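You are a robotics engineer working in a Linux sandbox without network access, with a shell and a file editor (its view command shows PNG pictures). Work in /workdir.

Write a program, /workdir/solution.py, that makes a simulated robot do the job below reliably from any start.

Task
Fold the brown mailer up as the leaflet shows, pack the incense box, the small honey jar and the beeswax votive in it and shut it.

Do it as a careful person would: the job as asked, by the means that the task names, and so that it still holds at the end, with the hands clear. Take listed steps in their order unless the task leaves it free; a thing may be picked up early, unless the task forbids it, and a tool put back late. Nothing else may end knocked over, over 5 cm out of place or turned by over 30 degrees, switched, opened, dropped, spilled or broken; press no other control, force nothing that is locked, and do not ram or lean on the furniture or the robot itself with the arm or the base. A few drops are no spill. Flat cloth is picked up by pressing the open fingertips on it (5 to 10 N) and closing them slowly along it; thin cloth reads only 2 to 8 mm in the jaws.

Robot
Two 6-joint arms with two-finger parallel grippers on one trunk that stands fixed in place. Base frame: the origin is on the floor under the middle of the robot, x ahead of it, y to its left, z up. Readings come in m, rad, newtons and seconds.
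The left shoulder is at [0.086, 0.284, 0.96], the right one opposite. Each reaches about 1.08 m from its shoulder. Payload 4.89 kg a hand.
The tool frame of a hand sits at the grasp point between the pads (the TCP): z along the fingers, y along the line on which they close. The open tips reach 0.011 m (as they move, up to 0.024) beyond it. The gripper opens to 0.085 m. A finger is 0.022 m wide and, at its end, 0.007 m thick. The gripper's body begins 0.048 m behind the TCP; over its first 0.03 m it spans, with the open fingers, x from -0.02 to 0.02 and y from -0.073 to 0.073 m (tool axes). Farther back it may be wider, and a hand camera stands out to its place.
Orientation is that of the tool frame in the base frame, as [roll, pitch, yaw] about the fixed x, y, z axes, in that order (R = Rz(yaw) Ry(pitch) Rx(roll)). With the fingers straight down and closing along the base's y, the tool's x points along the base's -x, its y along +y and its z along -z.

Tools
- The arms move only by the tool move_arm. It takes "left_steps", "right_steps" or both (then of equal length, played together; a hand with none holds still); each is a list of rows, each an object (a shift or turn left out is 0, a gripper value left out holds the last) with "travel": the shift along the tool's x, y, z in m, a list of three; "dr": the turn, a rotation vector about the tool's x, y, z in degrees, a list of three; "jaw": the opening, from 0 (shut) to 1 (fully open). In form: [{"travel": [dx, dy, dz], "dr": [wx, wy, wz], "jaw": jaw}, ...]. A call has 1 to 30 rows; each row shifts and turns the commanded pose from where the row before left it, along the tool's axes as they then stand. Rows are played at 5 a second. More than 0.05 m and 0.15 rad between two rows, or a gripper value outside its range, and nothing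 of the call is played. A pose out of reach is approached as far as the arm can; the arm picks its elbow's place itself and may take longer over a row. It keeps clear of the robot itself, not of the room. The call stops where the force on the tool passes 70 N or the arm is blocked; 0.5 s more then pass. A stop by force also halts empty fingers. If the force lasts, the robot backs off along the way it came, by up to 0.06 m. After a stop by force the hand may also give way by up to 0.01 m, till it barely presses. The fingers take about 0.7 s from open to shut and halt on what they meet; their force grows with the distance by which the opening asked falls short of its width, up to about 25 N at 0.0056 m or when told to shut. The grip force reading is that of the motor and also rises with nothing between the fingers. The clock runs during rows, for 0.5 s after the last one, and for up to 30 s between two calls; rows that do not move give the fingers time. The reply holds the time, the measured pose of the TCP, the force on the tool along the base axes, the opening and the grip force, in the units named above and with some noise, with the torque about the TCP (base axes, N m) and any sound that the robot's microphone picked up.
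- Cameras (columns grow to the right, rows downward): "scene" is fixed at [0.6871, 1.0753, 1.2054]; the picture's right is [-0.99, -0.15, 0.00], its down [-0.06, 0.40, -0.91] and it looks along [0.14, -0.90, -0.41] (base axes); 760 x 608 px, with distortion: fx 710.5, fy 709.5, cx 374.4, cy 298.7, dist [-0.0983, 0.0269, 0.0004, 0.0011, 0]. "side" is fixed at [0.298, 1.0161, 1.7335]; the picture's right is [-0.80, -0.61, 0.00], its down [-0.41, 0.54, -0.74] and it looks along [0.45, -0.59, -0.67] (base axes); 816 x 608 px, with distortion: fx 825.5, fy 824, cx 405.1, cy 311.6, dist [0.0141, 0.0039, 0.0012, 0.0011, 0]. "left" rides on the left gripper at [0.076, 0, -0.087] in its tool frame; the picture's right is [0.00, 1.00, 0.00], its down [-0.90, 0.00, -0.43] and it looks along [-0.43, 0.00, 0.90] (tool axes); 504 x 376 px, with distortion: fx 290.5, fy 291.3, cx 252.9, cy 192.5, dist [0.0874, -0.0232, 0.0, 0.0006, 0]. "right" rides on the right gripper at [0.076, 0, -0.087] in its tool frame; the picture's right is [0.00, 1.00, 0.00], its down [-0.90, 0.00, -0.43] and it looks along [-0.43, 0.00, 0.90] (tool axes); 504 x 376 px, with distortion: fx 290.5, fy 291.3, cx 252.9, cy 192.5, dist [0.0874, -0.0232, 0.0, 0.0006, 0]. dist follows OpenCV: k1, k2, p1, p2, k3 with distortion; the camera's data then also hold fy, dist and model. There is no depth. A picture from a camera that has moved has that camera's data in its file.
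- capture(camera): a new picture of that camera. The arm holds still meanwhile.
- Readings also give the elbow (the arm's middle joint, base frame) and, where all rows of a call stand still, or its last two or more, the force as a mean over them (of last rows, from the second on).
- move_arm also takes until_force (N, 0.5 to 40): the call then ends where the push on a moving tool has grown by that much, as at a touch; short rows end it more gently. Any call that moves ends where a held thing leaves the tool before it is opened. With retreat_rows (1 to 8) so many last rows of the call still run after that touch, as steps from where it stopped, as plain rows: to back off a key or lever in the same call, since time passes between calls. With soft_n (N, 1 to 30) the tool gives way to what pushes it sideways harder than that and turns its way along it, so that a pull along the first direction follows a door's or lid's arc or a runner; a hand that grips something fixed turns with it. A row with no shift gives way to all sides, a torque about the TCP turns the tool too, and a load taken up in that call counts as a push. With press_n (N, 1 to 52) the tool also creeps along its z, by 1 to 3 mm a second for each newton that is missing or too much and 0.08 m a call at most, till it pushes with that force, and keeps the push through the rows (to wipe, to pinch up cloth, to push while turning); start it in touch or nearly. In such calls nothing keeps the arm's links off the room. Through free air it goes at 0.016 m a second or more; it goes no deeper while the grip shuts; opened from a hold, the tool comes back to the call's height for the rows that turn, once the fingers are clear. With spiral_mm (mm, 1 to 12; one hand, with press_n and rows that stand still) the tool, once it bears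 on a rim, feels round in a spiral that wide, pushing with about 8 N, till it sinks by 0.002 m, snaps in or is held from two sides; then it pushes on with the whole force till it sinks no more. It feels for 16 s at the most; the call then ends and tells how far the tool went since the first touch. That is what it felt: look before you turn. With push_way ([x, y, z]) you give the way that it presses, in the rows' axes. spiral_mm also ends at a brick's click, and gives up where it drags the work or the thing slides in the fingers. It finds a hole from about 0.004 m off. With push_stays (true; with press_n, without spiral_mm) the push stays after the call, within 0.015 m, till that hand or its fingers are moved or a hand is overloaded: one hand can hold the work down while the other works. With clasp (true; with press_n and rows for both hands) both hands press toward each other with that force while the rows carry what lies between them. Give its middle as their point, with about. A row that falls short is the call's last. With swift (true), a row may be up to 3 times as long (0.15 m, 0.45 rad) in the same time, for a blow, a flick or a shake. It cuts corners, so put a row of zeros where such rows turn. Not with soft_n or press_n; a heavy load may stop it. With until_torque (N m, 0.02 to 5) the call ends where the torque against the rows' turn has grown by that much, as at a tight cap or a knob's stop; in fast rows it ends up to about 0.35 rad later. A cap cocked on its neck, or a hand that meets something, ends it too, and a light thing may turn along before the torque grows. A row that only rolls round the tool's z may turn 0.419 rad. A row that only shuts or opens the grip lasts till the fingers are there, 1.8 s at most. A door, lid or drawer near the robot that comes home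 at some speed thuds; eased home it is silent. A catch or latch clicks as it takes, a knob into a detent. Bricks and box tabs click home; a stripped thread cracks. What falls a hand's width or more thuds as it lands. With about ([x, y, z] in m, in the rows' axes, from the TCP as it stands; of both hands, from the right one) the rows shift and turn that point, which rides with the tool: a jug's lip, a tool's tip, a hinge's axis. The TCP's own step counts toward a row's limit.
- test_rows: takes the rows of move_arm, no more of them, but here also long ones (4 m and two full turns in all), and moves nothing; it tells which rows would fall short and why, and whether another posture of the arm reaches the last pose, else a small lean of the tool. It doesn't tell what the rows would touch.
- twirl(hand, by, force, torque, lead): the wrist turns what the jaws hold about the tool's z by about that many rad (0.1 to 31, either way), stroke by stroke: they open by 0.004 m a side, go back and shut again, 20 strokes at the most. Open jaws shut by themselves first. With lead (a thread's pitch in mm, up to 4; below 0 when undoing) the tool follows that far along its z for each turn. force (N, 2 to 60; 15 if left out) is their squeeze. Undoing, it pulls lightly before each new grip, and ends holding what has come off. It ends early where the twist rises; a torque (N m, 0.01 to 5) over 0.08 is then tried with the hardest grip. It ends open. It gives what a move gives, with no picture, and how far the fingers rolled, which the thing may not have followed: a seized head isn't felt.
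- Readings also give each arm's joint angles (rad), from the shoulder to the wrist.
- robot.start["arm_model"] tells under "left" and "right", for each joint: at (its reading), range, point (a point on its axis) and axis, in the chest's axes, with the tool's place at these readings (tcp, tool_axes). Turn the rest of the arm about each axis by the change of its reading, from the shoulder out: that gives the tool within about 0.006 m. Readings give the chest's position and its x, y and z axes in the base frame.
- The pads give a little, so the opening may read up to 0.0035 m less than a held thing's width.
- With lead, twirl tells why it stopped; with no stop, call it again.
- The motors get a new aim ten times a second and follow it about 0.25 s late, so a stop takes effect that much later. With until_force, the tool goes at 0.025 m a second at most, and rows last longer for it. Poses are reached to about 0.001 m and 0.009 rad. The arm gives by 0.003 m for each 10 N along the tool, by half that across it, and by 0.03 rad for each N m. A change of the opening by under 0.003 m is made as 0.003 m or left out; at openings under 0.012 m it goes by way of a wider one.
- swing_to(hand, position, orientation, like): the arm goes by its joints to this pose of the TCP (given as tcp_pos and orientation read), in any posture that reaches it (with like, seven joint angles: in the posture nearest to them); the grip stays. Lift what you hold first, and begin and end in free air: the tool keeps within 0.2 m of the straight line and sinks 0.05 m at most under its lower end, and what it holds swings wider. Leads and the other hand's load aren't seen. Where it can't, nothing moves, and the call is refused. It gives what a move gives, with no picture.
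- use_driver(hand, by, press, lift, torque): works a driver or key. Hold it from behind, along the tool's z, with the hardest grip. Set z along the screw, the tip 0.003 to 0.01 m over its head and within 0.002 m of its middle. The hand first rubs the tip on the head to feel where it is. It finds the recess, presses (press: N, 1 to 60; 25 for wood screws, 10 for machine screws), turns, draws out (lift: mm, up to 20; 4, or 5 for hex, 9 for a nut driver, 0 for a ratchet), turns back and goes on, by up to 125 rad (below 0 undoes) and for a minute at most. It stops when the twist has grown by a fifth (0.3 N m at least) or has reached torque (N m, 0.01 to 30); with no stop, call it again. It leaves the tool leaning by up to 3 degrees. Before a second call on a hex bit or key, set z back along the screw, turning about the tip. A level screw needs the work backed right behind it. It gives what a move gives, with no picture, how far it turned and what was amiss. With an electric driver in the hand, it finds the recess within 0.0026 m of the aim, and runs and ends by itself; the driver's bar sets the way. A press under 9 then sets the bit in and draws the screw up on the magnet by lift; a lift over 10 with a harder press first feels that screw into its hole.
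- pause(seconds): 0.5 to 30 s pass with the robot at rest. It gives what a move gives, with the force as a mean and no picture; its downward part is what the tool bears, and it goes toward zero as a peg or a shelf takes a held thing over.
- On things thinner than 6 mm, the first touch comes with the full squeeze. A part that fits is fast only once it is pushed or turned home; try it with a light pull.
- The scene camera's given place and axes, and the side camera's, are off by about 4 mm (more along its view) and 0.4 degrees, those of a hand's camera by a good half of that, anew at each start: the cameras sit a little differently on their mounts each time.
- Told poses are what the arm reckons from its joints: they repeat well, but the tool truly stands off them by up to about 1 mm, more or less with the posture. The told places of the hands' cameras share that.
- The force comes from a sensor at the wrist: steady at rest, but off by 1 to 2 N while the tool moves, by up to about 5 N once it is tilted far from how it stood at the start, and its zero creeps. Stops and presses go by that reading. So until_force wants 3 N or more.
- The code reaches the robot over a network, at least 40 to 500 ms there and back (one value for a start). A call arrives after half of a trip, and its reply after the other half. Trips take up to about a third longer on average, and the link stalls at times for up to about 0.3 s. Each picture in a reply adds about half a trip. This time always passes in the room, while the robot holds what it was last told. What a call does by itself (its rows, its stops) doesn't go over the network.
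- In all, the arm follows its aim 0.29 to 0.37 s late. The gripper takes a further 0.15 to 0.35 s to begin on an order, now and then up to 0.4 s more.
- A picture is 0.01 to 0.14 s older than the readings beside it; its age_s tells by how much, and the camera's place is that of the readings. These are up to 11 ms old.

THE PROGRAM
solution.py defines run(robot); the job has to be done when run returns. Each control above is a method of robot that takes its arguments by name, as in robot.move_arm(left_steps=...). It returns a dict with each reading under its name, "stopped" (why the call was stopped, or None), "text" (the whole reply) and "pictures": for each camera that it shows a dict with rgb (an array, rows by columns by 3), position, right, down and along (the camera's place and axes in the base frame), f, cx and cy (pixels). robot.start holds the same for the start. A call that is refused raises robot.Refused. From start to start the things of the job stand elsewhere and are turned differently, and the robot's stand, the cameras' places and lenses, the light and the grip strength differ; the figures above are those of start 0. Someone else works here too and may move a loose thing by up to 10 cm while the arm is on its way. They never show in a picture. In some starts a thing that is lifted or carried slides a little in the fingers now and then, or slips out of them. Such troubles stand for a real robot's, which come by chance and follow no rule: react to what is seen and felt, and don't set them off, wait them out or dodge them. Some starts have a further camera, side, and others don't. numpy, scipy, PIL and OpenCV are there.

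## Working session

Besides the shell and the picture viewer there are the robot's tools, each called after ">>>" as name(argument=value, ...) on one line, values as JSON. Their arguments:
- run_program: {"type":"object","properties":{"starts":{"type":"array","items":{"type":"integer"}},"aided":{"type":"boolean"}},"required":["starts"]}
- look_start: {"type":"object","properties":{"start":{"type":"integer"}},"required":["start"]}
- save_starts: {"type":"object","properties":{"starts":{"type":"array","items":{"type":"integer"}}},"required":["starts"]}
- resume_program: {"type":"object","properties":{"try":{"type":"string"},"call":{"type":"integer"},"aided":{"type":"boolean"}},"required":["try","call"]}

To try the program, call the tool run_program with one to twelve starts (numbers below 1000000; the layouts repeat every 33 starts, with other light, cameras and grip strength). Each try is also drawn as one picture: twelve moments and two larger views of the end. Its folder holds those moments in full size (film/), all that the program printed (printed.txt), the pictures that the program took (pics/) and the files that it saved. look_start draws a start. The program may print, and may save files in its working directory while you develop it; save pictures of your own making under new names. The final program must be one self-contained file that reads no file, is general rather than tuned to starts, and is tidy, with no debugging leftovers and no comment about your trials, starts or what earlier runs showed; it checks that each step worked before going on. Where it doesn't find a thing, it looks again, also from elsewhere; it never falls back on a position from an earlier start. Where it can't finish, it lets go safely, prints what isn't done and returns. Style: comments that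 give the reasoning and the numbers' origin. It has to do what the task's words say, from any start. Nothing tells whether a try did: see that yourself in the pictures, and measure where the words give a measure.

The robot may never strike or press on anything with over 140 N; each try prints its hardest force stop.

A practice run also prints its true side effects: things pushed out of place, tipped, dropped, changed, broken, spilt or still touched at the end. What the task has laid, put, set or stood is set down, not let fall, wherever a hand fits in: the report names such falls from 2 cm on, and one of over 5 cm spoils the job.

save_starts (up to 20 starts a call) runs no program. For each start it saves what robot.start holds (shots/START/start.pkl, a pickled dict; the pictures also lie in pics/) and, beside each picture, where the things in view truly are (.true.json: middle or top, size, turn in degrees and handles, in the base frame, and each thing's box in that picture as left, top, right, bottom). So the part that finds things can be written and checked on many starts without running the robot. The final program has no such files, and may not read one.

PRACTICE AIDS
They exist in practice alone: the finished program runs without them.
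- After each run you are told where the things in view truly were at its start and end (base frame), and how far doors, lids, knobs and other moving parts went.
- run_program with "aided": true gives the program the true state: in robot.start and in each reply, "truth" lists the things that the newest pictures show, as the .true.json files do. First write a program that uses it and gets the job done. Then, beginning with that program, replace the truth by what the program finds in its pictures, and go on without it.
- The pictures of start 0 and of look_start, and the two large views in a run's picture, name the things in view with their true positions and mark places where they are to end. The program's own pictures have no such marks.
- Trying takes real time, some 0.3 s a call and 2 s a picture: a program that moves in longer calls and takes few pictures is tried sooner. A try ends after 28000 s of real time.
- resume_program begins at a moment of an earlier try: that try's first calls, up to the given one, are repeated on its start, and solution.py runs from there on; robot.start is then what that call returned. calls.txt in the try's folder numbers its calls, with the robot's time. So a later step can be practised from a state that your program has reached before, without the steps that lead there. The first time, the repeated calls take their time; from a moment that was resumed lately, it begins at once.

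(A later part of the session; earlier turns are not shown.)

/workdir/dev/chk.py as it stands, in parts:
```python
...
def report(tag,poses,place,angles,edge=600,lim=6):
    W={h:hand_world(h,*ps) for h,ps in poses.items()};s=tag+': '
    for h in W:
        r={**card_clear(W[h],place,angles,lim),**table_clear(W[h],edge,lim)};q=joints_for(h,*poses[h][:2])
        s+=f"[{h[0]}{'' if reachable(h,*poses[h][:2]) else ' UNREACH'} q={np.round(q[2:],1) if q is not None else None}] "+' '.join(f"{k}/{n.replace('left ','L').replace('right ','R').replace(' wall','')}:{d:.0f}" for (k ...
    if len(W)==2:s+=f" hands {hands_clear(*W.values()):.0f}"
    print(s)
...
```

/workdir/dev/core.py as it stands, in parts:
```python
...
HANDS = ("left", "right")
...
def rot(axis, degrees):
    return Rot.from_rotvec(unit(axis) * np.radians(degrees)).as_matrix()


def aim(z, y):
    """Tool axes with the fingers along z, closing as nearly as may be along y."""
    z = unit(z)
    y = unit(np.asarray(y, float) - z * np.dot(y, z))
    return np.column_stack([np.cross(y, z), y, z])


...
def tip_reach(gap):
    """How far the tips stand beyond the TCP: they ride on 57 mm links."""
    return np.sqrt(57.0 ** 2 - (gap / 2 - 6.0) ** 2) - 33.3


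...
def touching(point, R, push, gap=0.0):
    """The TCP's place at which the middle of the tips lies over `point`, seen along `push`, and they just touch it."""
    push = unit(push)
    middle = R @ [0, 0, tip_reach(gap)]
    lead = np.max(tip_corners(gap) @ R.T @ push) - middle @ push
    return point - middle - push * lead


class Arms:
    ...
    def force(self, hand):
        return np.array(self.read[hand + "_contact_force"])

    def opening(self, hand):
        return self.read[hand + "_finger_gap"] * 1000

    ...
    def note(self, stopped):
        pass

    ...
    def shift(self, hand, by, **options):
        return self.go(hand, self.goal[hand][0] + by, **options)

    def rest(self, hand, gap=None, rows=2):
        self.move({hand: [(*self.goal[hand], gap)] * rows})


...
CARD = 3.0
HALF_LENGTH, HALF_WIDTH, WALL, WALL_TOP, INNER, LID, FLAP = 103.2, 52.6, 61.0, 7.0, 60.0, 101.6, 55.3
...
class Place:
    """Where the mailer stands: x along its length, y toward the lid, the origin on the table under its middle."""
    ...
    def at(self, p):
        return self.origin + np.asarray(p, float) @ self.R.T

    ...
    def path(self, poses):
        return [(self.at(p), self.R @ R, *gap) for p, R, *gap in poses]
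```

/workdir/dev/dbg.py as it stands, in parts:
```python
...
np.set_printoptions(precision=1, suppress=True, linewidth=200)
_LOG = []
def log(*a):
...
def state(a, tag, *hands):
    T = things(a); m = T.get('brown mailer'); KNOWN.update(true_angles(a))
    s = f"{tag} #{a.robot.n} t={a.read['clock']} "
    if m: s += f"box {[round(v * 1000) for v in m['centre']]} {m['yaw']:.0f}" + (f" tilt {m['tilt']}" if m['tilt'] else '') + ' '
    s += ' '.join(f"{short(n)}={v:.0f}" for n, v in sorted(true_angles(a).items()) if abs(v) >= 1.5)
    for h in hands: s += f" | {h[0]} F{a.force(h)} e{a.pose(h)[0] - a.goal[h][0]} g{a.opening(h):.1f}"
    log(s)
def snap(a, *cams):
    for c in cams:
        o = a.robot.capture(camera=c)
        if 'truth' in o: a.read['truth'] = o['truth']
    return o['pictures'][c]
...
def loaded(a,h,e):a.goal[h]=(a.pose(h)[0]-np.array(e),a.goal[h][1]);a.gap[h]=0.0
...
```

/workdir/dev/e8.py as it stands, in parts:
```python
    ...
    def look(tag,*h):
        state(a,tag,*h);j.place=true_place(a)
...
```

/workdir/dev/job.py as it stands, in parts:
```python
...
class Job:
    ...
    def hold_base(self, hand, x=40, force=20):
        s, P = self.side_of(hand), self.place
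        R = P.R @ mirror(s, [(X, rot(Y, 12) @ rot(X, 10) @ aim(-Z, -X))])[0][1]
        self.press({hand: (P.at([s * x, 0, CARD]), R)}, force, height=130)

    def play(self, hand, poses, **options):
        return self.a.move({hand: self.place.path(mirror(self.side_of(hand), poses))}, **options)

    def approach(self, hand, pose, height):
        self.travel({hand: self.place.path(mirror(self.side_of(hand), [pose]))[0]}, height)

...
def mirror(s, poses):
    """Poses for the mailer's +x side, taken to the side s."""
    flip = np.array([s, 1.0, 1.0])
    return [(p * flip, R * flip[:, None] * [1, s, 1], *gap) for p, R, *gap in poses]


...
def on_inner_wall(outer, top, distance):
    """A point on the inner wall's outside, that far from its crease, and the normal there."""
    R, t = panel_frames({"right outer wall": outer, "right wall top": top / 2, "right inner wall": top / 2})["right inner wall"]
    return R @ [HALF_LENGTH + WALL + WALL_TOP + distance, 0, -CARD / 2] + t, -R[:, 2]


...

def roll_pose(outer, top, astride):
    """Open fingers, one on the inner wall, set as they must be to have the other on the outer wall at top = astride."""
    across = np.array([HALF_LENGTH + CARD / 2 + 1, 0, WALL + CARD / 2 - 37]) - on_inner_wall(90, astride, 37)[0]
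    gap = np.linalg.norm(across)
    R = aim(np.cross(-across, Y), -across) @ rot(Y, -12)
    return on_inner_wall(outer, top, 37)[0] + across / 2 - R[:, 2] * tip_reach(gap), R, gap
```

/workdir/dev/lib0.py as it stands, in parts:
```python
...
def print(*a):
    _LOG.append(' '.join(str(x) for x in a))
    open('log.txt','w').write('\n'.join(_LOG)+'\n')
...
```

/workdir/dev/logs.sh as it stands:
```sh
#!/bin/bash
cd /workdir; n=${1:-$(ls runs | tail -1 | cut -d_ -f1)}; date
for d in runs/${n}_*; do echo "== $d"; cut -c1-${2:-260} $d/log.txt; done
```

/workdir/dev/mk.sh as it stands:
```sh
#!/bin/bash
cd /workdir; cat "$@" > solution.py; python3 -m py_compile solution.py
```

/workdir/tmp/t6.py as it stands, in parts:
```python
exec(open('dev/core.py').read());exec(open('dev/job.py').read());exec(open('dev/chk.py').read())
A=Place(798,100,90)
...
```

```bash
cd /workdir; dev/logs.sh 031 400; python3 - <<'EOF'
import cv2,glob,numpy as np
fs=sorted(glob.glob('runs/031_start16/pics/*.png'));print(fs)
cv2.imwrite('tmp/a.png',np.hstack([cv2.resize(cv2.imread(f),None,fx=1.9,fy=1.9,interpolation=cv2.INTER_CUBIC) for f in fs]))
EOF
```

```text
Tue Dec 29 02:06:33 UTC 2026
== runs/031_start16
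start #0 t=265.9 box [634, 98, 741] -92 back=84 front=86 Lfe=90 Linner=109 Louter=90 Ltop=69 Rbe=84 Rfe=82
clock: 267.5
left_tcp_pos: [0.6328, 0.1933, 0.8878]
left_orientation: [-3.141, 0.213, 3.114]
left_contact_force: [0.0, 0.7, 0.6]
left_torque: [-0.09, 0.03, -0.05]
left_finger_gap: 0.0
left_gripper_force: 30.7
left_joint angles: [0.169, 0.372, 0.0, 1.899, 2.48, 1.6, 0.138]
left_elbow: [0.211, 0.387, 1.3562]
right_tcp_pos: [0.6309, 0.0529, 0.8858]
right_orientation: [2.932, 0.167, 3.086]
right_contact_force: [0.4, 0.9, 2.4]
right_torque: [-0.15, 0.1, -0.05]
right_finger_gap: 0.0
right_gripper_force: 32.2
right_joint angles: [0.478, 0.602, 0.0, 1.552, 2.405, 1.475, 0.527]
right_elbow: [0.2701, -0.3029, 1.31]
right joints allow a turn about the tool's z of: [2.443, -3.491]
chest position: [0.0001, -0.0002, 0.96]
chest axes: [[1.0, 0.0, 0.0], [0.0, 1.0, 0.0], [0.0, 0.0, 1.0]]
['runs/031_start16/pics/158_left.png', 'runs/031_start16/pics/162_right.png']
```

View /workdir/tmp/a.png

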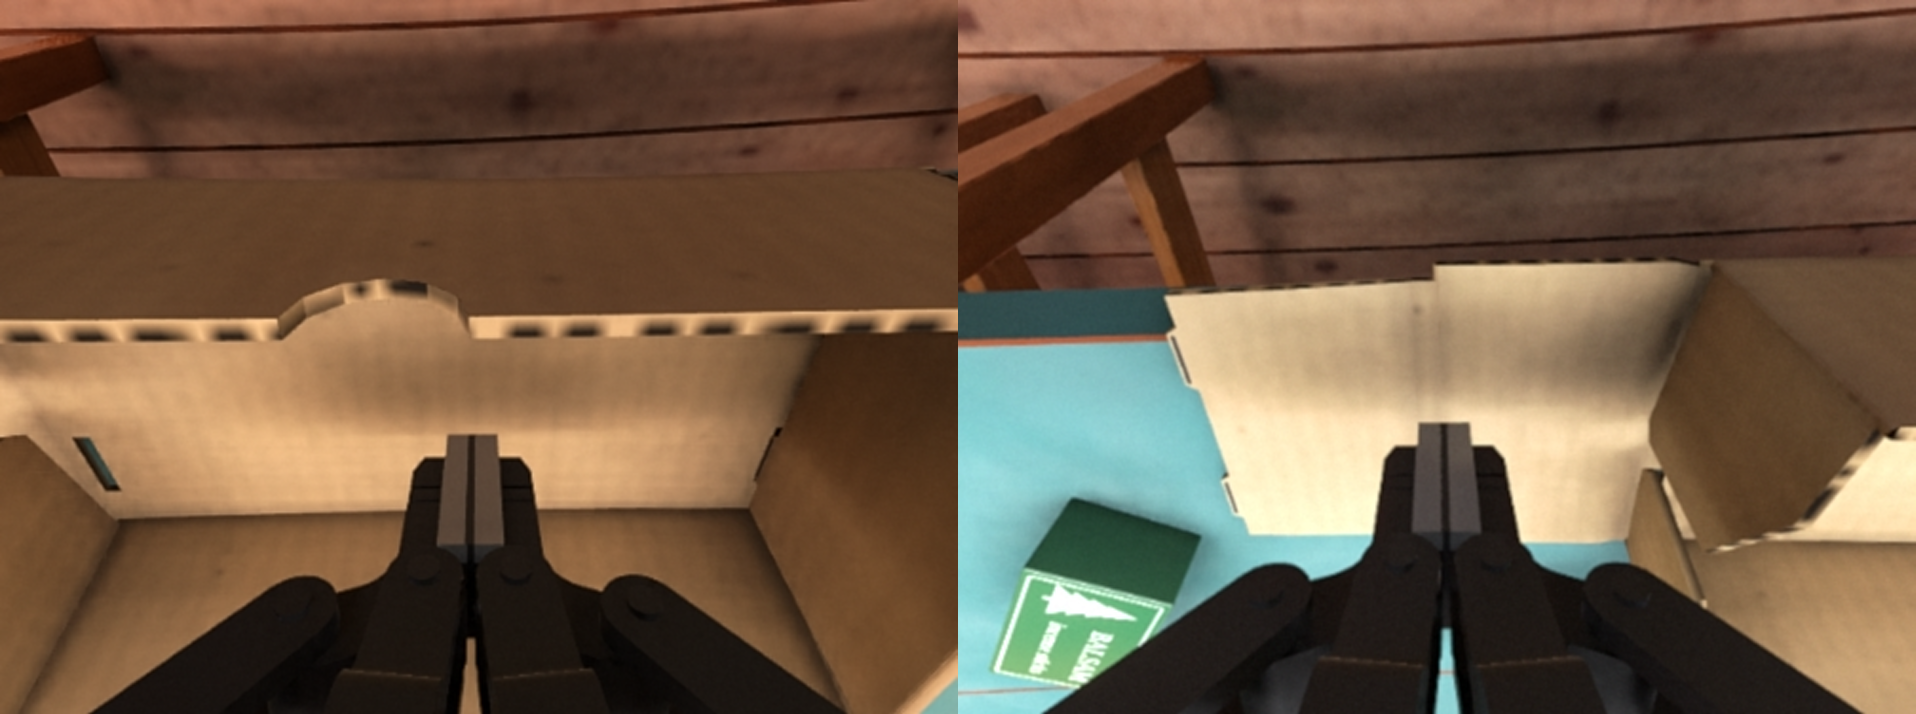

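```bash
cd /workdir; cat dev/cam.py; cat > tmp/t7.py <<'EOF'
import json,cv2,numpy as np
exec(open('dev/core.py').read())
def rect(f,P,x0,x1,y0,y1,z,s):
    c=json.load(open(f.replace('.png','.json')));im=cv2.imread(f)
    xs,ys=np.meshgrid(np.arange(x0,x1,1/s),np.arange(y1,y0,-1/s));W=P.at(np.stack([xs,ys,xs*0+z],-1).reshape(-1,3))/1000-c['position']
    Q=np.stack([W@c['right'],W@c['down'],W@c['along']],-1)
    K=np.array([[c['f'],0,c['cx']],[0,c['fy'],c['cy']],[0,0,1]])
    uv=cv2.projectPoints(Q,np.zeros(3),np.zeros(3),K,np.array(c['dist']))[0].reshape(*xs.shape,2).astype(np.float32)
    o=cv2.remap(im,uv,None,cv2.INTER_CUBIC)
    for x in range(int(np.ceil(x0/5))*5,x1,5):
        cv2.line(o,(int((x-x0)*s),0),(int((x-x0)*s),14),(0,255,255));cv2.putText(o,str(x),(int((x-x0)*s)-14,28),0,0.42,(0,255,255))
    for y in range(int(np.ceil(y0/10))*10,y1,10):
        cv2.line(o,(0,int((y1-y)*s)),(10,int((y1-y)*s)),(0,255,255));cv2.putText(o,str(y),(12,int((y1-y)*s)+4),0,0.42,(0,255,255))
    return o
P=Place(634,98,-92)
L,R='runs/031_start16/pics/158_left.png','runs/031_start16/pics/162_right.png'
cv2.imwrite('tmp/a.png',np.hstack([rect(L,P,-115,-75,-55,55,3,8),rect(L,P,80,120,-55,55,3,8),rect(R,P,150,245,-55,55,3,8)]))
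EOF
python3 tmp/t7.py
```

```text
import json,glob,pickle,numpy as np,cv2
def load_pic(path):
    j=json.load(open(path.replace('.png','.json')))
    j['rgb']=cv2.imread(path)[:,:,::-1].copy()
    return j
def project(cam,P):
    P=np.asarray(P,float)-np.asarray(cam['position'])
    z=P@np.asarray(cam['along']);x=P@np.asarray(cam['right'])/z;y=P@np.asarray(cam['down'])/z
    k1,k2,p1,p2,k3=cam.get('dist',[0]*5)
    r2=x*x+y*y;s=1+r2*(k1+r2*(k2+r2*k3))
    u=x*s+2*p1*x*y+p2*(r2+2*x*x);v=y*s+p1*(r2+2*y*y)+2*p2*x*y
    uv=np.stack([cam['f']*u+cam['cx'],cam.get('fy',cam['f'])*v+cam['cy']],-1)
    uv[(z<=0)|(r2>1.6)]=-1000
    return uv
def rectify(cam,origin,ex,ey,nx,ny):
    i,j=np.meshgrid(np.arange(nx),np.arange(ny))
    P=np.asarray(origin)+i[...,None]*np.asarray(ex)+j[...,None]*np.asarray(ey)
    uv=project(cam,P).astype(np.float32)
    return cv2.remap(cam['rgb'],uv[...,0],uv[...,1],cv2.INTER_CUBIC)
def truth(i):
    th={}
    for f in sorted(glob.glob(f'/workdir/shots/{i}/pics/*.true.json')):
        for t in json.load(open(f))['things']: th[t['name']]=t
    return th
def start(i): return pickle.load(open(f'/workdir/shots/{i}/start.pkl','rb'))
```

View /workdir/tmp/a.png

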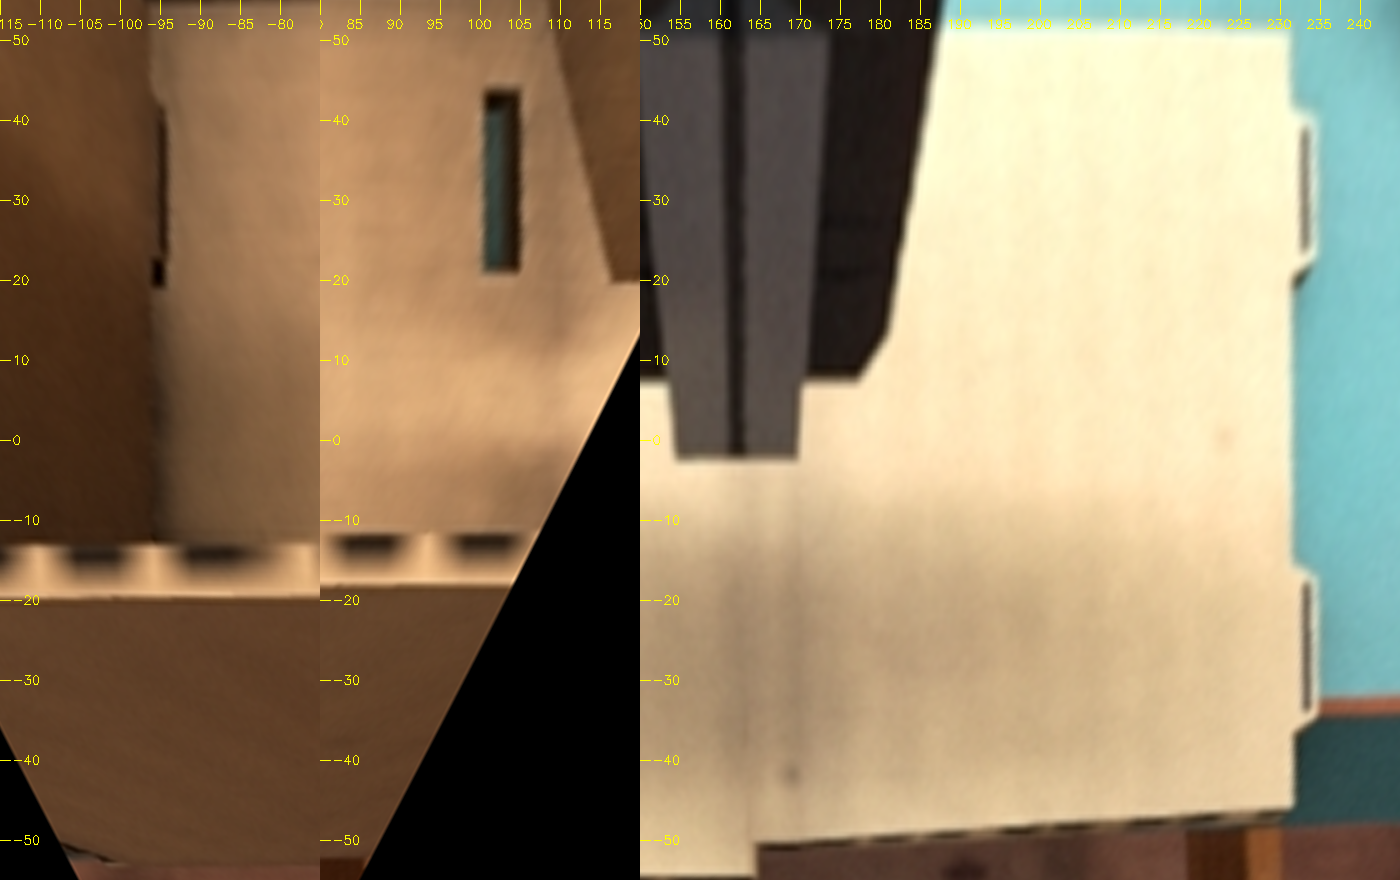

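```bash
cd /workdir; sed -i 's/f"{short(n)}={v:.0f}"/f"{short(n)}={v:.{DEC}f}"/; s/^_LOG = \[\]/_LOG = []; DEC = 0/' dev/dbg.py; cat > dev/e10.py <<'EOF'
DEC=1
def main(robot):
    j=Job(robot);a=j.a;h='left'
    j.look('start');a.gap[h]=0;a.gap['right']=0
    a.shift('right',Z*80);j.hold_base('right',force=30)
    p,R,g=roll_pose(90,180,180)
    R=R@rot(X,-8) if (R@rot(X,-8))[0,2]>0 else R@rot(X,8)
    at=lambda x,z:(touching(np.array([x,0,z]),R,X),R,0.0)
    j.approach(h,at(85,18),110)
    for x in (93,95,96.5,98):
        j.play(h,[at(x,18)]*2,step=5);j.note(f'x {x}',h)
    for z in (15,12,9):
        j.play(h,[at(98,z)]*2,step=5);j.note(f'z {z}',h)
    j.play(h,[at(85,12)]*2,step=5);j.note(f'off',h)
EOF
dev/mk.sh dev/core.py dev/job.py dev/chk.py dev/dbg.py dev/e10.py
```

```text
(no output)
```

>>> resume_program(try="031_start16", call=122, aided=true)

```text
start 16: the program ran to its end; ended at 301 s after 14 calls; force stops 0; side effects: gift is still touched; gift left inner is still touched; picture: runs/032_start16/film.png
truly, at the start (base frame, m): brown mailer middle [0.842, 0.251, 0.741], turned 88.0 degrees; incense box middle [0.714, -0.174, 0.753], turned -66.0 degrees; brown mailer inside top [0.838, 0.251, 0.743], turned 88.0 degrees; small honey jar middle [0.924, 0.436, 0.759], turned -161.0 degrees; beeswax votive middle [0.735, 0.456, 0.756], turned -122.0 degrees; brown mailer right lid wing middle [0.682, 0.371, 0.741], turned to 0.0 degrees (shut 90.0, open 0.0); brown mailer left lid wing middle [0.674, 0.143, 0.741], turned to 0.0 degrees (shut 90.0, open 0.0); brown mailer right back ear middle [0.766, 0.377, 0.741], turned to 0.0 degrees (shut 90.0, open 0.0); brown mailer left back ear middle [0.756, 0.131, 0.741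], turned to 0.0 degrees (shut 90.0, open 0.0); brown mailer tuck flap middle [0.6, 0.26, 0.741], turned to -0.0 degrees (shut 90.0, open 0.0); brown mailer right inner wall middle [0.85, 0.452, 0.741], turned to 0.0 degrees (shut 90.0, open 0.0); brown mailer right wall top middle [0.849, 0.419, 0.741], turned to 0.0 degrees (shut 90.0, open 0.0); brown mailer lid middle [0.678, 0.257, 0.741], turned to -0.0 degrees (shut 90.0, open 0.0); brown mailer left inner wall middle [0.835, 0.05, 0.741], turned to 0.0 degrees (shut 90.0, open 0.0); brown mailer right outer wall middle [0.848, 0.385, 0.741], turned to -0.0 degrees (shut 90.0, open 0.0); brown mailer left wall top middle [0.836, 0.083, 0.741], turned to 0.0 degrees (shut 90.0, open 0.0)
truly, at the end (base frame, m): brown mailer middle [0.634, 0.1, 0.741], turned -92.0 degrees; incense box middle [0.696, -0.189, 0.753], turned -34.0 degrees; brown mailer inside top [0.638, 0.1, 0.743], turned -92.0 degrees; small honey jar middle [0.924, 0.436, 0.759], turned -161.0 degrees; beeswax votive middle [0.735, 0.456, 0.756], turned -122.0 degrees; brown mailer left inner wall middle [0.637, 0.188, 0.776], turned to 84.8 degrees (shut 90.0, open 0.0); brown mailer left outer wall middle [0.638, 0.204, 0.772], turned to 88.6 degrees (shut 90.0, open 0.0); brown mailer left wall top middle [0.637, 0.201, 0.803], turned to 77.6 degrees (shut 90.0, open 0.0); brown mailer left front ear middle [0.606, 0.201, 0.772], turned to 89.3 degrees (shut 90.0, open 0.0); brown mailer left back ear middle [0.67, 0.199, 0.773], turned to 89.2 degrees (shut 90.0, open 0.0); brown mailer right front ear middle [0.599, -0.002, 0.772], turned to 82.4 degrees (shut 90.0, open 0.0); brown mailer front wall middle [0.579, 0.102, 0.772], turned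 to 85.6 degrees (shut 90.0, open 0.0); brown mailer right back ear middle [0.663, -0.003, 0.773], turned to 84.5 degrees (shut 90.0, open 0.0); brown mailer back wall middle [0.69, 0.098, 0.772], turned to 84.0 degrees (shut 90.0, open 0.0); brown mailer right outer wall middle [0.63, -0.034, 0.742], turned to 0.0 degrees (shut 90.0, open 0.0); brown mailer left lid wing middle [0.702, 0.212, 0.853], turned to 0.0 degrees (shut 90.0, open 0.0)
truly, parts that move: brown mailer right lid wing turns from 90 (shut) to 0 (open) degrees: 0 at the start, 0 to 0 on the way, 0 at the end; brown mailer left lid wing turns from 90 (shut) to 0 (open) degrees: 0 at the start, 0 to 0 on the way, 0 at the end; brown mailer right back ear turns from 90 (shut) to 0 (open) degrees: 0 at the start, 0 to 84.5 on the way, 84.5 at the end; brown mailer left back ear turns from 90 (shut) to 0 (open) degrees: 0 at the start, 0 to 89.5 on the way, 89.2 at the end; brown mailer tuck flap turns from 90 (shut) to 0 (open) degrees: -0 at the start, -1.3 to -0 on the way, -1.3 at the end; brown mailer right inner wall turns from 90 (shut) to 0 (open) degrees: 0 at the start, 0 to 0 on the way, 0 at the end; brown mailer right wall top turns from 90 (shut) to 0 (open) degrees: 0 at the start, 0 to 0.6 on the way, 0.6 at the end; brown mailer lid turns from 90 (shut) to 0 (open) degrees: -0 at the start, -0 to 0.5 on the way, 0.5 at the end
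```

```bash
cd /workdir; dev/logs.sh
```

```text
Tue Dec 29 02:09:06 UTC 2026
== runs/032_start16
start #0 t=280.8 box [634, 98, 741] -92 back=84.0 front=85.6 Linner=109.2 Rbe=84.5 Rfe=82.4
   CLOSE (-15, 'hands-17', 14) ['main', 'approach', '_checked_travel']
x 93 #7 t=292.4 box [634, 98, 741] -92 back=84.0 front=85.6 Lbe=89.2 Lfe=89.3 Linner=96.7 Louter=88.9 Ltop=70.1 Rbe=84.5 Rfe=82.4 | l F[ -1.7 -13.7   5.2] e[ 0.1 -3.9  2.6] g0.0
x 95 #8 t=293.5 box [634, 99, 741] -92 back=84.0 front=85.6 Lbe=89.2 Lfe=89.3 Linner=96.2 Louter=88.9 Ltop=70.9 Rbe=84.5 Rfe=82.4 | l F[  0.1 -15.9   4.8] e[ 0.2 -4.9  2.5] g0.0
x 96.5 #9 t=294.7 box [634, 100, 741] -92 back=84.0 front=85.6 Lbe=89.3 Lfe=89.3 Linner=96.7 Louter=89.0 Ltop=72.4 Rbe=84.5 Rfe=82.4 | l F[ -0.9 -13.8   7.2] e[ 0.3 -4.1  3.4] g0.0
x 98 #10 t=295.8 box [634, 100, 741] -92 back=84.0 front=85.6 Lbe=89.3 Lfe=89.3 Linner=96.8 Louter=89.0 Ltop=72.5 Rbe=84.5 Rfe=82.4 | l F[  0.1 -15.3   7. ] e[ 0.2 -5.5  3.4] g0.0
z 15 #11 t=297.0 box [634, 100, 741] -92 back=84.0 front=85.6 Lbe=89.3 Lfe=89.3 Linner=96.9 Louter=89.1 Ltop=73.1 Rbe=84.5 Rfe=82.4 | l F[ -1.1 -15.3  13.5] e[ 0.3 -5.1  6.3] g0.0
z 12 #12 t=298.1 box [634, 100, 741] -92 back=84.0 front=85.6 Lbe=89.3 Lfe=89.3 Linner=95.9 Louter=89.1 Ltop=74.2 Rbe=84.5 Rfe=82.4 | l F[ -2.  -15.5  17.7] e[ 0.3 -5.1  9.1] g0.0
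z 9 #13 t=299.3 box [634, 100, 741] -92 back=84.0 front=85.6 Lbe=89.3 Lfe=89.3 Linner=93.2 Louter=89.0 Ltop=77.0 Rbe=84.5 Rfe=82.4 | l F[ -3.3 -15.3  24.2] e[ 0.1 -5.1 12. ] g0.0
off #14 t=300.8 box [634, 100, 741] -92 back=84.0 front=85.6 Lbe=89.2 Lfe=89.3 Linner=84.9 Louter=88.6 Ltop=77.6 Rbe=84.5 Rfe=82.4 | l F[-0.8 -1.2  3.4] e[1.  0.1 1. ] g0.0
```

```bash
cd /workdir; python3 - <<'EOF'
s=open('dev/job.py').read()
old=s[s.index("def roll_pose"):]
new='''def roll_pose(outer, top, astride):
    """Open fingers, one on the inner wall, set as they must be to have the other on the outer wall at top = astride."""
    down = np.interp(astride, [110, 150], [37, 47])
    across = np.array([HALF_LENGTH + CARD / 2 + 1, 0, WALL + CARD / 2 - down]) - on_inner_wall(90, astride, down)[0]
    gap = np.linalg.norm(across)
    R = aim(np.cross(-across, Y), -across) @ rot(Y, -12)
    return on_inner_wall(outer, top, down)[0] + across / 2 - R[:, 2] * tip_reach(gap), R, gap
'''
s=s.replace(old,new)
open('dev/job.py','w').write(s)
EOF
cat > dev/e10.py <<'EOF'
def main(robot):
    j=Job(robot);a=j.a;h='left'
    j.look('start');loaded(a,'right',(2.4,0.1,8.5));a.gap[h]=44
    j.play(h,[roll_pose(90,f,f) for f in (130,140,150,160)],step=20);j.note("rolled",*HANDS)
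    p,R,g=roll_pose(90,180,180)
    for k in range(4):
        j.play(h,[(p+Z*3,R,14),(p+Z*4,R,0.0),(p+Z*4,R,0.0),(p+Z*4,R,0.0)]);j.note(f'pinched',h)
        if a.opening(h)<10.5:break
        j.play(h,[(p,R,24)]*2);j.note('open',h)
    for d in (4,8,12,15,18,21):
        j.play(h,[(p-Z*d,R,0.0)]*2);j.note(f'down {d}',h)
        if a.force(h)[2]>50:break
    j.play(h,[(p-Z*3,R,0.0)]);j.note('eased',h)
    a.rest(h,25.0,rows=3);j.note('open',h)
    a.shift(h,Z*80);j.note('up',h)
    snap(a,'left')
EOF
dev/mk.sh dev/core.py dev/job.py dev/chk.py dev/dbg.py dev/e10.py; cat > tmp/t8.py <<'EOF'
exec(open('/workdir/solution.py').read())
P=Place(634,98,-92)
for f in (80,100,110,130,140,150,160,180):
    p,R,g=roll_pose(90,f,f)
    Rh=P.R@mirror(1,[(X,rot(Y,12)@rot(X,10)@aim(-Z,-X))])[0][1]
    report(f'{f} {g:.0f} {p}',{'left':P.path(mirror(-1,[(p,R,g)]))[0],'right':(touching(P.at([40,0,3]),Rh,-Z),Rh,0)},P,{'back wall':90,'front wall':90,'left outer wall':90,'left wall top':min(90,f-10),'left inner wall':f-min(90,f-10),**{f'{s} {b} ear':88 for s in('left','right') for b in('front','back')}},lim=8)
EOF
python3 tmp/t8.py
```

```text
80 66 [96.6 -3.5 61.4]: [l q=[ 2.1  2.8  0.7 -0.1]] f+/Lfront ear:1 f+/Lback ear:3 f+/Louter:-1 f-/Linner:2 [r q=[1.6 2.6 1.5 0.5]] f+/base:1 f-/base:-0 knuckle/Rfront ear:4 f+/table:4 f-/table:3  hands 56
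100 58 [95.2 -3.9 58.1]: [l q=[ 2.1  2.8  0.9 -0. ]] f+/Lfront ear:2 f+/Lback ear:3 f+/Louter:0 f-/Linner:3 [r q=[1.6 2.6 1.5 0.5]] f+/base:1 f-/base:-0 knuckle/Rfront ear:4 f+/table:4 f-/table:3  hands 58
110 53 [95.  -4.1 56.5]: [l q=[2.1 2.8 1.  0. ]] f+/Lfront ear:2 f+/Lback ear:3 f+/Louter:0 f-/Linner:2 [r q=[1.6 2.6 1.5 0.5]] f+/base:1 f-/base:-0 knuckle/Rfront ear:4 f+/table:4 f-/table:3  hands 55
130 46 [93.3 -4.4 48.8]: [l q=[2.  2.8 1.1 0. ]] f+/Lfront ear:2 f+/Lback ear:3 f+/Louter:0 f-/Linner:1 [r q=[1.6 2.6 1.5 0.5]] f+/base:1 f-/base:-0 knuckle/Rfront ear:4 f+/table:4 f-/table:3  hands 51
140 41 [93.4 -4.5 45. ]: [l q=[2.  2.8 1.2 0.1]] f+/Lfront ear:2 f+/Lback ear:3 f+/Louter:0 f-/Linner:0 [r q=[1.6 2.6 1.5 0.5]] f+/base:1 f-/base:-0 knuckle/Rfront ear:4 f+/table:4 f-/table:3  hands 48
150 35 [94.2 -4.7 41.2]: [l q=[2.  2.8 1.3 0.1]] f+/Lfront ear:2 f+/Lback ear:3 f+/Louter:0 f-/Linner:0 [r q=[1.6 2.6 1.5 0.5]] f+/base:1 f-/base:-0 knuckle/Rfront ear:4 f+/table:4 f-/table:3  hands 43
160 27 [96.1 -4.8 40.1]: [l q=[2.  2.8 1.4 0.1]] f+/Lfront ear:2 f+/Lback ear:3 f+/Louter:1 f-/Linner:-0 [r q=[1.6 2.6 1.5 0.5]] f+/base:1 f-/base:-0 knuckle/Rfront ear:4 f+/table:4 f-/table:3  hands 39
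180 11 [100.2  -4.9  38.7]: [l q=[2.  2.7 1.6 0.1]] f+/Lfront ear:3 f+/Lback ear:3 f+/Louter:1 f+/Lwall top:7 f+/Linner:8 f-/Lfront ear:5 f-/Lback ear:5 f-/Louter:7 f-/Lwall top:7 f-/Linner:-0 knuckle/Lfront ear:4 knuckle/Louter:-7 knuckle/Lwall top:2 knuckle/Linner:-6 [r q=[1.6 2.6 1.5 0.5]] f+/base:1 f-/base:-0 knuckle/Rfront ear:4 f+/table:4 f-/table:3  hands 28
```

>>> resume_program(try="028_start16", call=97, aided=true)

```text
start 16: the program ran to its end; ended at 252 s after 12 calls; force stops 0; side effects: gift is still touched; picture: runs/033_start16/film.png
truly, at the start (base frame, m): brown mailer middle [0.842, 0.251, 0.741], turned 88.0 degrees; incense box middle [0.714, -0.174, 0.753], turned -66.0 degrees; brown mailer inside top [0.838, 0.251, 0.743], turned 88.0 degrees; small honey jar middle [0.924, 0.436, 0.759], turned -161.0 degrees; beeswax votive middle [0.735, 0.456, 0.756], turned -122.0 degrees; brown mailer right lid wing middle [0.682, 0.371, 0.741], turned to 0.0 degrees (shut 90.0, open 0.0); brown mailer left lid wing middle [0.674, 0.143, 0.741], turned to 0.0 degrees (shut 90.0, open 0.0); brown mailer right back ear middle [0.766, 0.377, 0.741], turned to 0.0 degrees (shut 90.0, open 0.0); brown mailer left back ear middle [0.756, 0.131, 0.741], turned to 0.0 degrees (shut 90.0, open 0.0); brown mailer tuck flap middle [0.6, 0.26, 0.741], turned to -0.0 degrees (shut 90.0, open 0.0); brown mailer right inner wall middle [0.85, 0.452, 0.741], turned to 0.0 degrees (shut 90.0, open 0.0); brown mailer right wall top middle [0.849, 0.419, 0.741], turned to 0.0 degrees (shut 90.0, open 0.0); brown mailer lid middle [0.678, 0.257, 0.741], turned to -0.0 degrees (shut 90.0, open 0.0); brown mailer left inner wall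 middle [0.835, 0.05, 0.741], turned to 0.0 degrees (shut 90.0, open 0.0); brown mailer right outer wall middle [0.848, 0.385, 0.741], turned to -0.0 degrees (shut 90.0, open 0.0); brown mailer left wall top middle [0.836, 0.083, 0.741], turned to 0.0 degrees (shut 90.0, open 0.0)
truly, at the end (base frame, m): brown mailer middle [0.634, 0.098, 0.741], turned -92.0 degrees; incense box middle [0.696, -0.189, 0.753], turned -34.0 degrees; brown mailer inside top [0.638, 0.098, 0.743], turned -92.0 degrees; small honey jar middle [0.924, 0.436, 0.759], turned -161.0 degrees; beeswax votive middle [0.735, 0.456, 0.756], turned -122.0 degrees; brown mailer left wall top middle [0.637, 0.199, 0.803], turned to 85.0 degrees (shut 90.0, open 0.0); brown mailer left lid wing middle [0.693, 0.211, 0.854], turned to 0.0 degrees (shut 90.0, open 0.0); brown mailer right front ear middle [0.6, -0.004, 0.771], turned to 82.4 degrees (shut 90.0, open 0.0); brown mailer right back ear middle [0.662, -0.004, 0.771], turned to 84.5 degrees (shut 90.0, open 0.0); brown mailer front wall middle [0.58, 0.1, 0.772], turned to 87.8 degrees (shut 90.0, open 0.0); brown mailer back wall middle [0.688, 0.097, 0.772], turned to 87.7 degrees (shut 90.0, open 0.0); brown mailer left inner wall middle [0.636, 0.195, 0.773], turned to 94.3 degrees (shut 90.0, open 0.0); brown mailer left outer wall middle [0.637, 0.202, 0.772], turned to 89.5 degrees (shut 90.0, open 0.0); brown mailer left front ear middle [0.606, 0.199, 0.771], turned to 89.4 degrees (shut 90.0, open 0.0); brown mailer left back ear middle [0.667, 0.198, 0.771], turned to 89.4 degrees (shut 90.0, open 0.0); brown mailer right outer wall middle [0.63, -0.036, 0.742], turned to 0.0 degrees (shut 90.0, open 0.0)
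truly, parts that move: brown mailer right lid wing turns from 90 (shut) to 0 (open) degrees: 0 at the start, 0 to 0 on the way, 0 at the end; brown mailer left lid wing turns from 90 (shut) to 0 (open) degrees: 0 at the start, 0 to 0 on the way, 0 at the end; brown mailer right back ear turns from 90 (shut) to 0 (open) degrees: 0 at the start, 0 to 84.5 on the way, 84.5 at the end; brown mailer left back ear turns from 90 (shut) to 0 (open) degrees: 0 at the start, 0 to 90 on the way, 89.4 at the end; brown mailer tuck flap turns from 90 (shut) to 0 (open) degrees: -0 at the start, -0 to -0 on the way, -0 at the end; brown mailer right inner wall turns from 90 (shut) to 0 (open) degrees: 0 at the start, 0 to 0 on the way, 0 at the end; brown mailer right wall top turns from 90 (shut) to 0 (open) degrees: 0 at the start, 0 to 0 on the way, 0 at the end; brown mailer lid turns from 90 (shut) to 0 (open) degrees: -0 at the start, -0 to -0 on the way, -0 at the end
```

```bash
cd /workdir; dev/logs.sh
```

```text
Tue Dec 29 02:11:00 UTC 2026
== runs/033_start16
start #0 t=237.3 box [634, 98, 741] -92 back=84 front=86 Lbe=90 Lfe=90 Linner=29 Louter=90 Ltop=90 Rbe=84 Rfe=82
rolled #1 t=238.9 box [634, 98, 741] -92 back=84 front=86 Lbe=90 Lfe=90 Linner=68 Louter=90 Ltop=91 Rbe=84 Rfe=82 | l F[0.7 1.8 3.7] e[ 0.5 -0.7 -0. ] g26.4 | r F[-1.5 -0.4 21.9] e[ 2.4 -0.1  8.5] g0.0
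pinched #2 t=240.6 box [634, 98, 741] -92 back=84 front=86 Lbe=90 Lfe=90 Linner=108 Louter=90 Ltop=72 Rbe=84 Rfe=82 | l F[-1.1  4.5  2.6] e[-0.2  0.6 -0.6] g9.2
down 4 #3 t=241.8 box [634, 98, 741] -92 back=84 front=86 Lbe=90 Lfe=90 Linner=108 Louter=90 Ltop=72 Rbe=84 Rfe=82 | l F[-6.9  7.  20.6] e[-0.3  0.5  7.3] g9.2
down 8 #4 t=242.9 box [634, 98, 741] -92 back=84 front=86 Lbe=90 Lfe=90 Linner=108 Louter=90 Ltop=73 Rbe=84 Rfe=82 | l F[-7.3  5.3 29.2] e[-0.3  0.6 11.2] g9.2
down 12 #5 t=244.1 box [634, 98, 741] -92 back=84 front=86 Lbe=90 Lfe=90 Linner=103 Louter=90 Ltop=78 Rbe=84 Rfe=82 | l F[-9.4  6.3 36.7] e[-0.5  0.3 14.4] g9.6
   text: 245.3 ['heard: click, click']
down 15 #6 t=245.3 box [634, 98, 741] -92 back=86 front=87 Lbe=90 Lfe=90 Linner=98 Louter=90 Ltop=82 Rbe=84 Rfe=82 | l F[-11.5   7.8  40.9] e[-0.4  0.2 16.6] g9.6
down 18 #7 t=246.4 box [634, 98, 741] -92 back=87 front=87 Lbe=90 Lfe=90 Linner=96 Louter=90 Ltop=84 Rbe=84 Rfe=82 | l F[-7.2  7.2 42.8] e[ 0.2  0.2 17.6] g9.6
down 21 #8 t=247.6 box [634, 98, 741] -92 back=87 front=87 Lbe=90 Lfe=90 Linner=95 Louter=90 Ltop=86 Rbe=84 Rfe=82 | l F[-7.7  6.9 43. ] e[ 0.5  0.3 17.6] g9.2
eased #9 t=248.5 box [634, 98, 741] -92 back=87 front=87 Lbe=90 Lfe=90 Linner=94 Louter=90 Ltop=86 Rbe=84 Rfe=82 | l F[1.9 4.5 1. ] e[ 0.7  0.4 -0.6] g9.2
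open #10 t=250.7 box [634, 98, 741] -92 back=88 front=88 Lbe=89 Lfe=89 Linner=94 Louter=90 Ltop=85 Rbe=84 Rfe=82 | l F[-0.5  0.3  0.7] e[-0.4 -1.3 -0.4] g25.2
up #11 t=251.8 box [634, 98, 741] -92 back=88 front=88 Lbe=89 Lfe=89 Linner=94 Louter=90 Ltop=85 Rbe=84 Rfe=82 | l F[-0.2  1.   0.4] e[-0.4 -0.6 -1.4] g25.2
```

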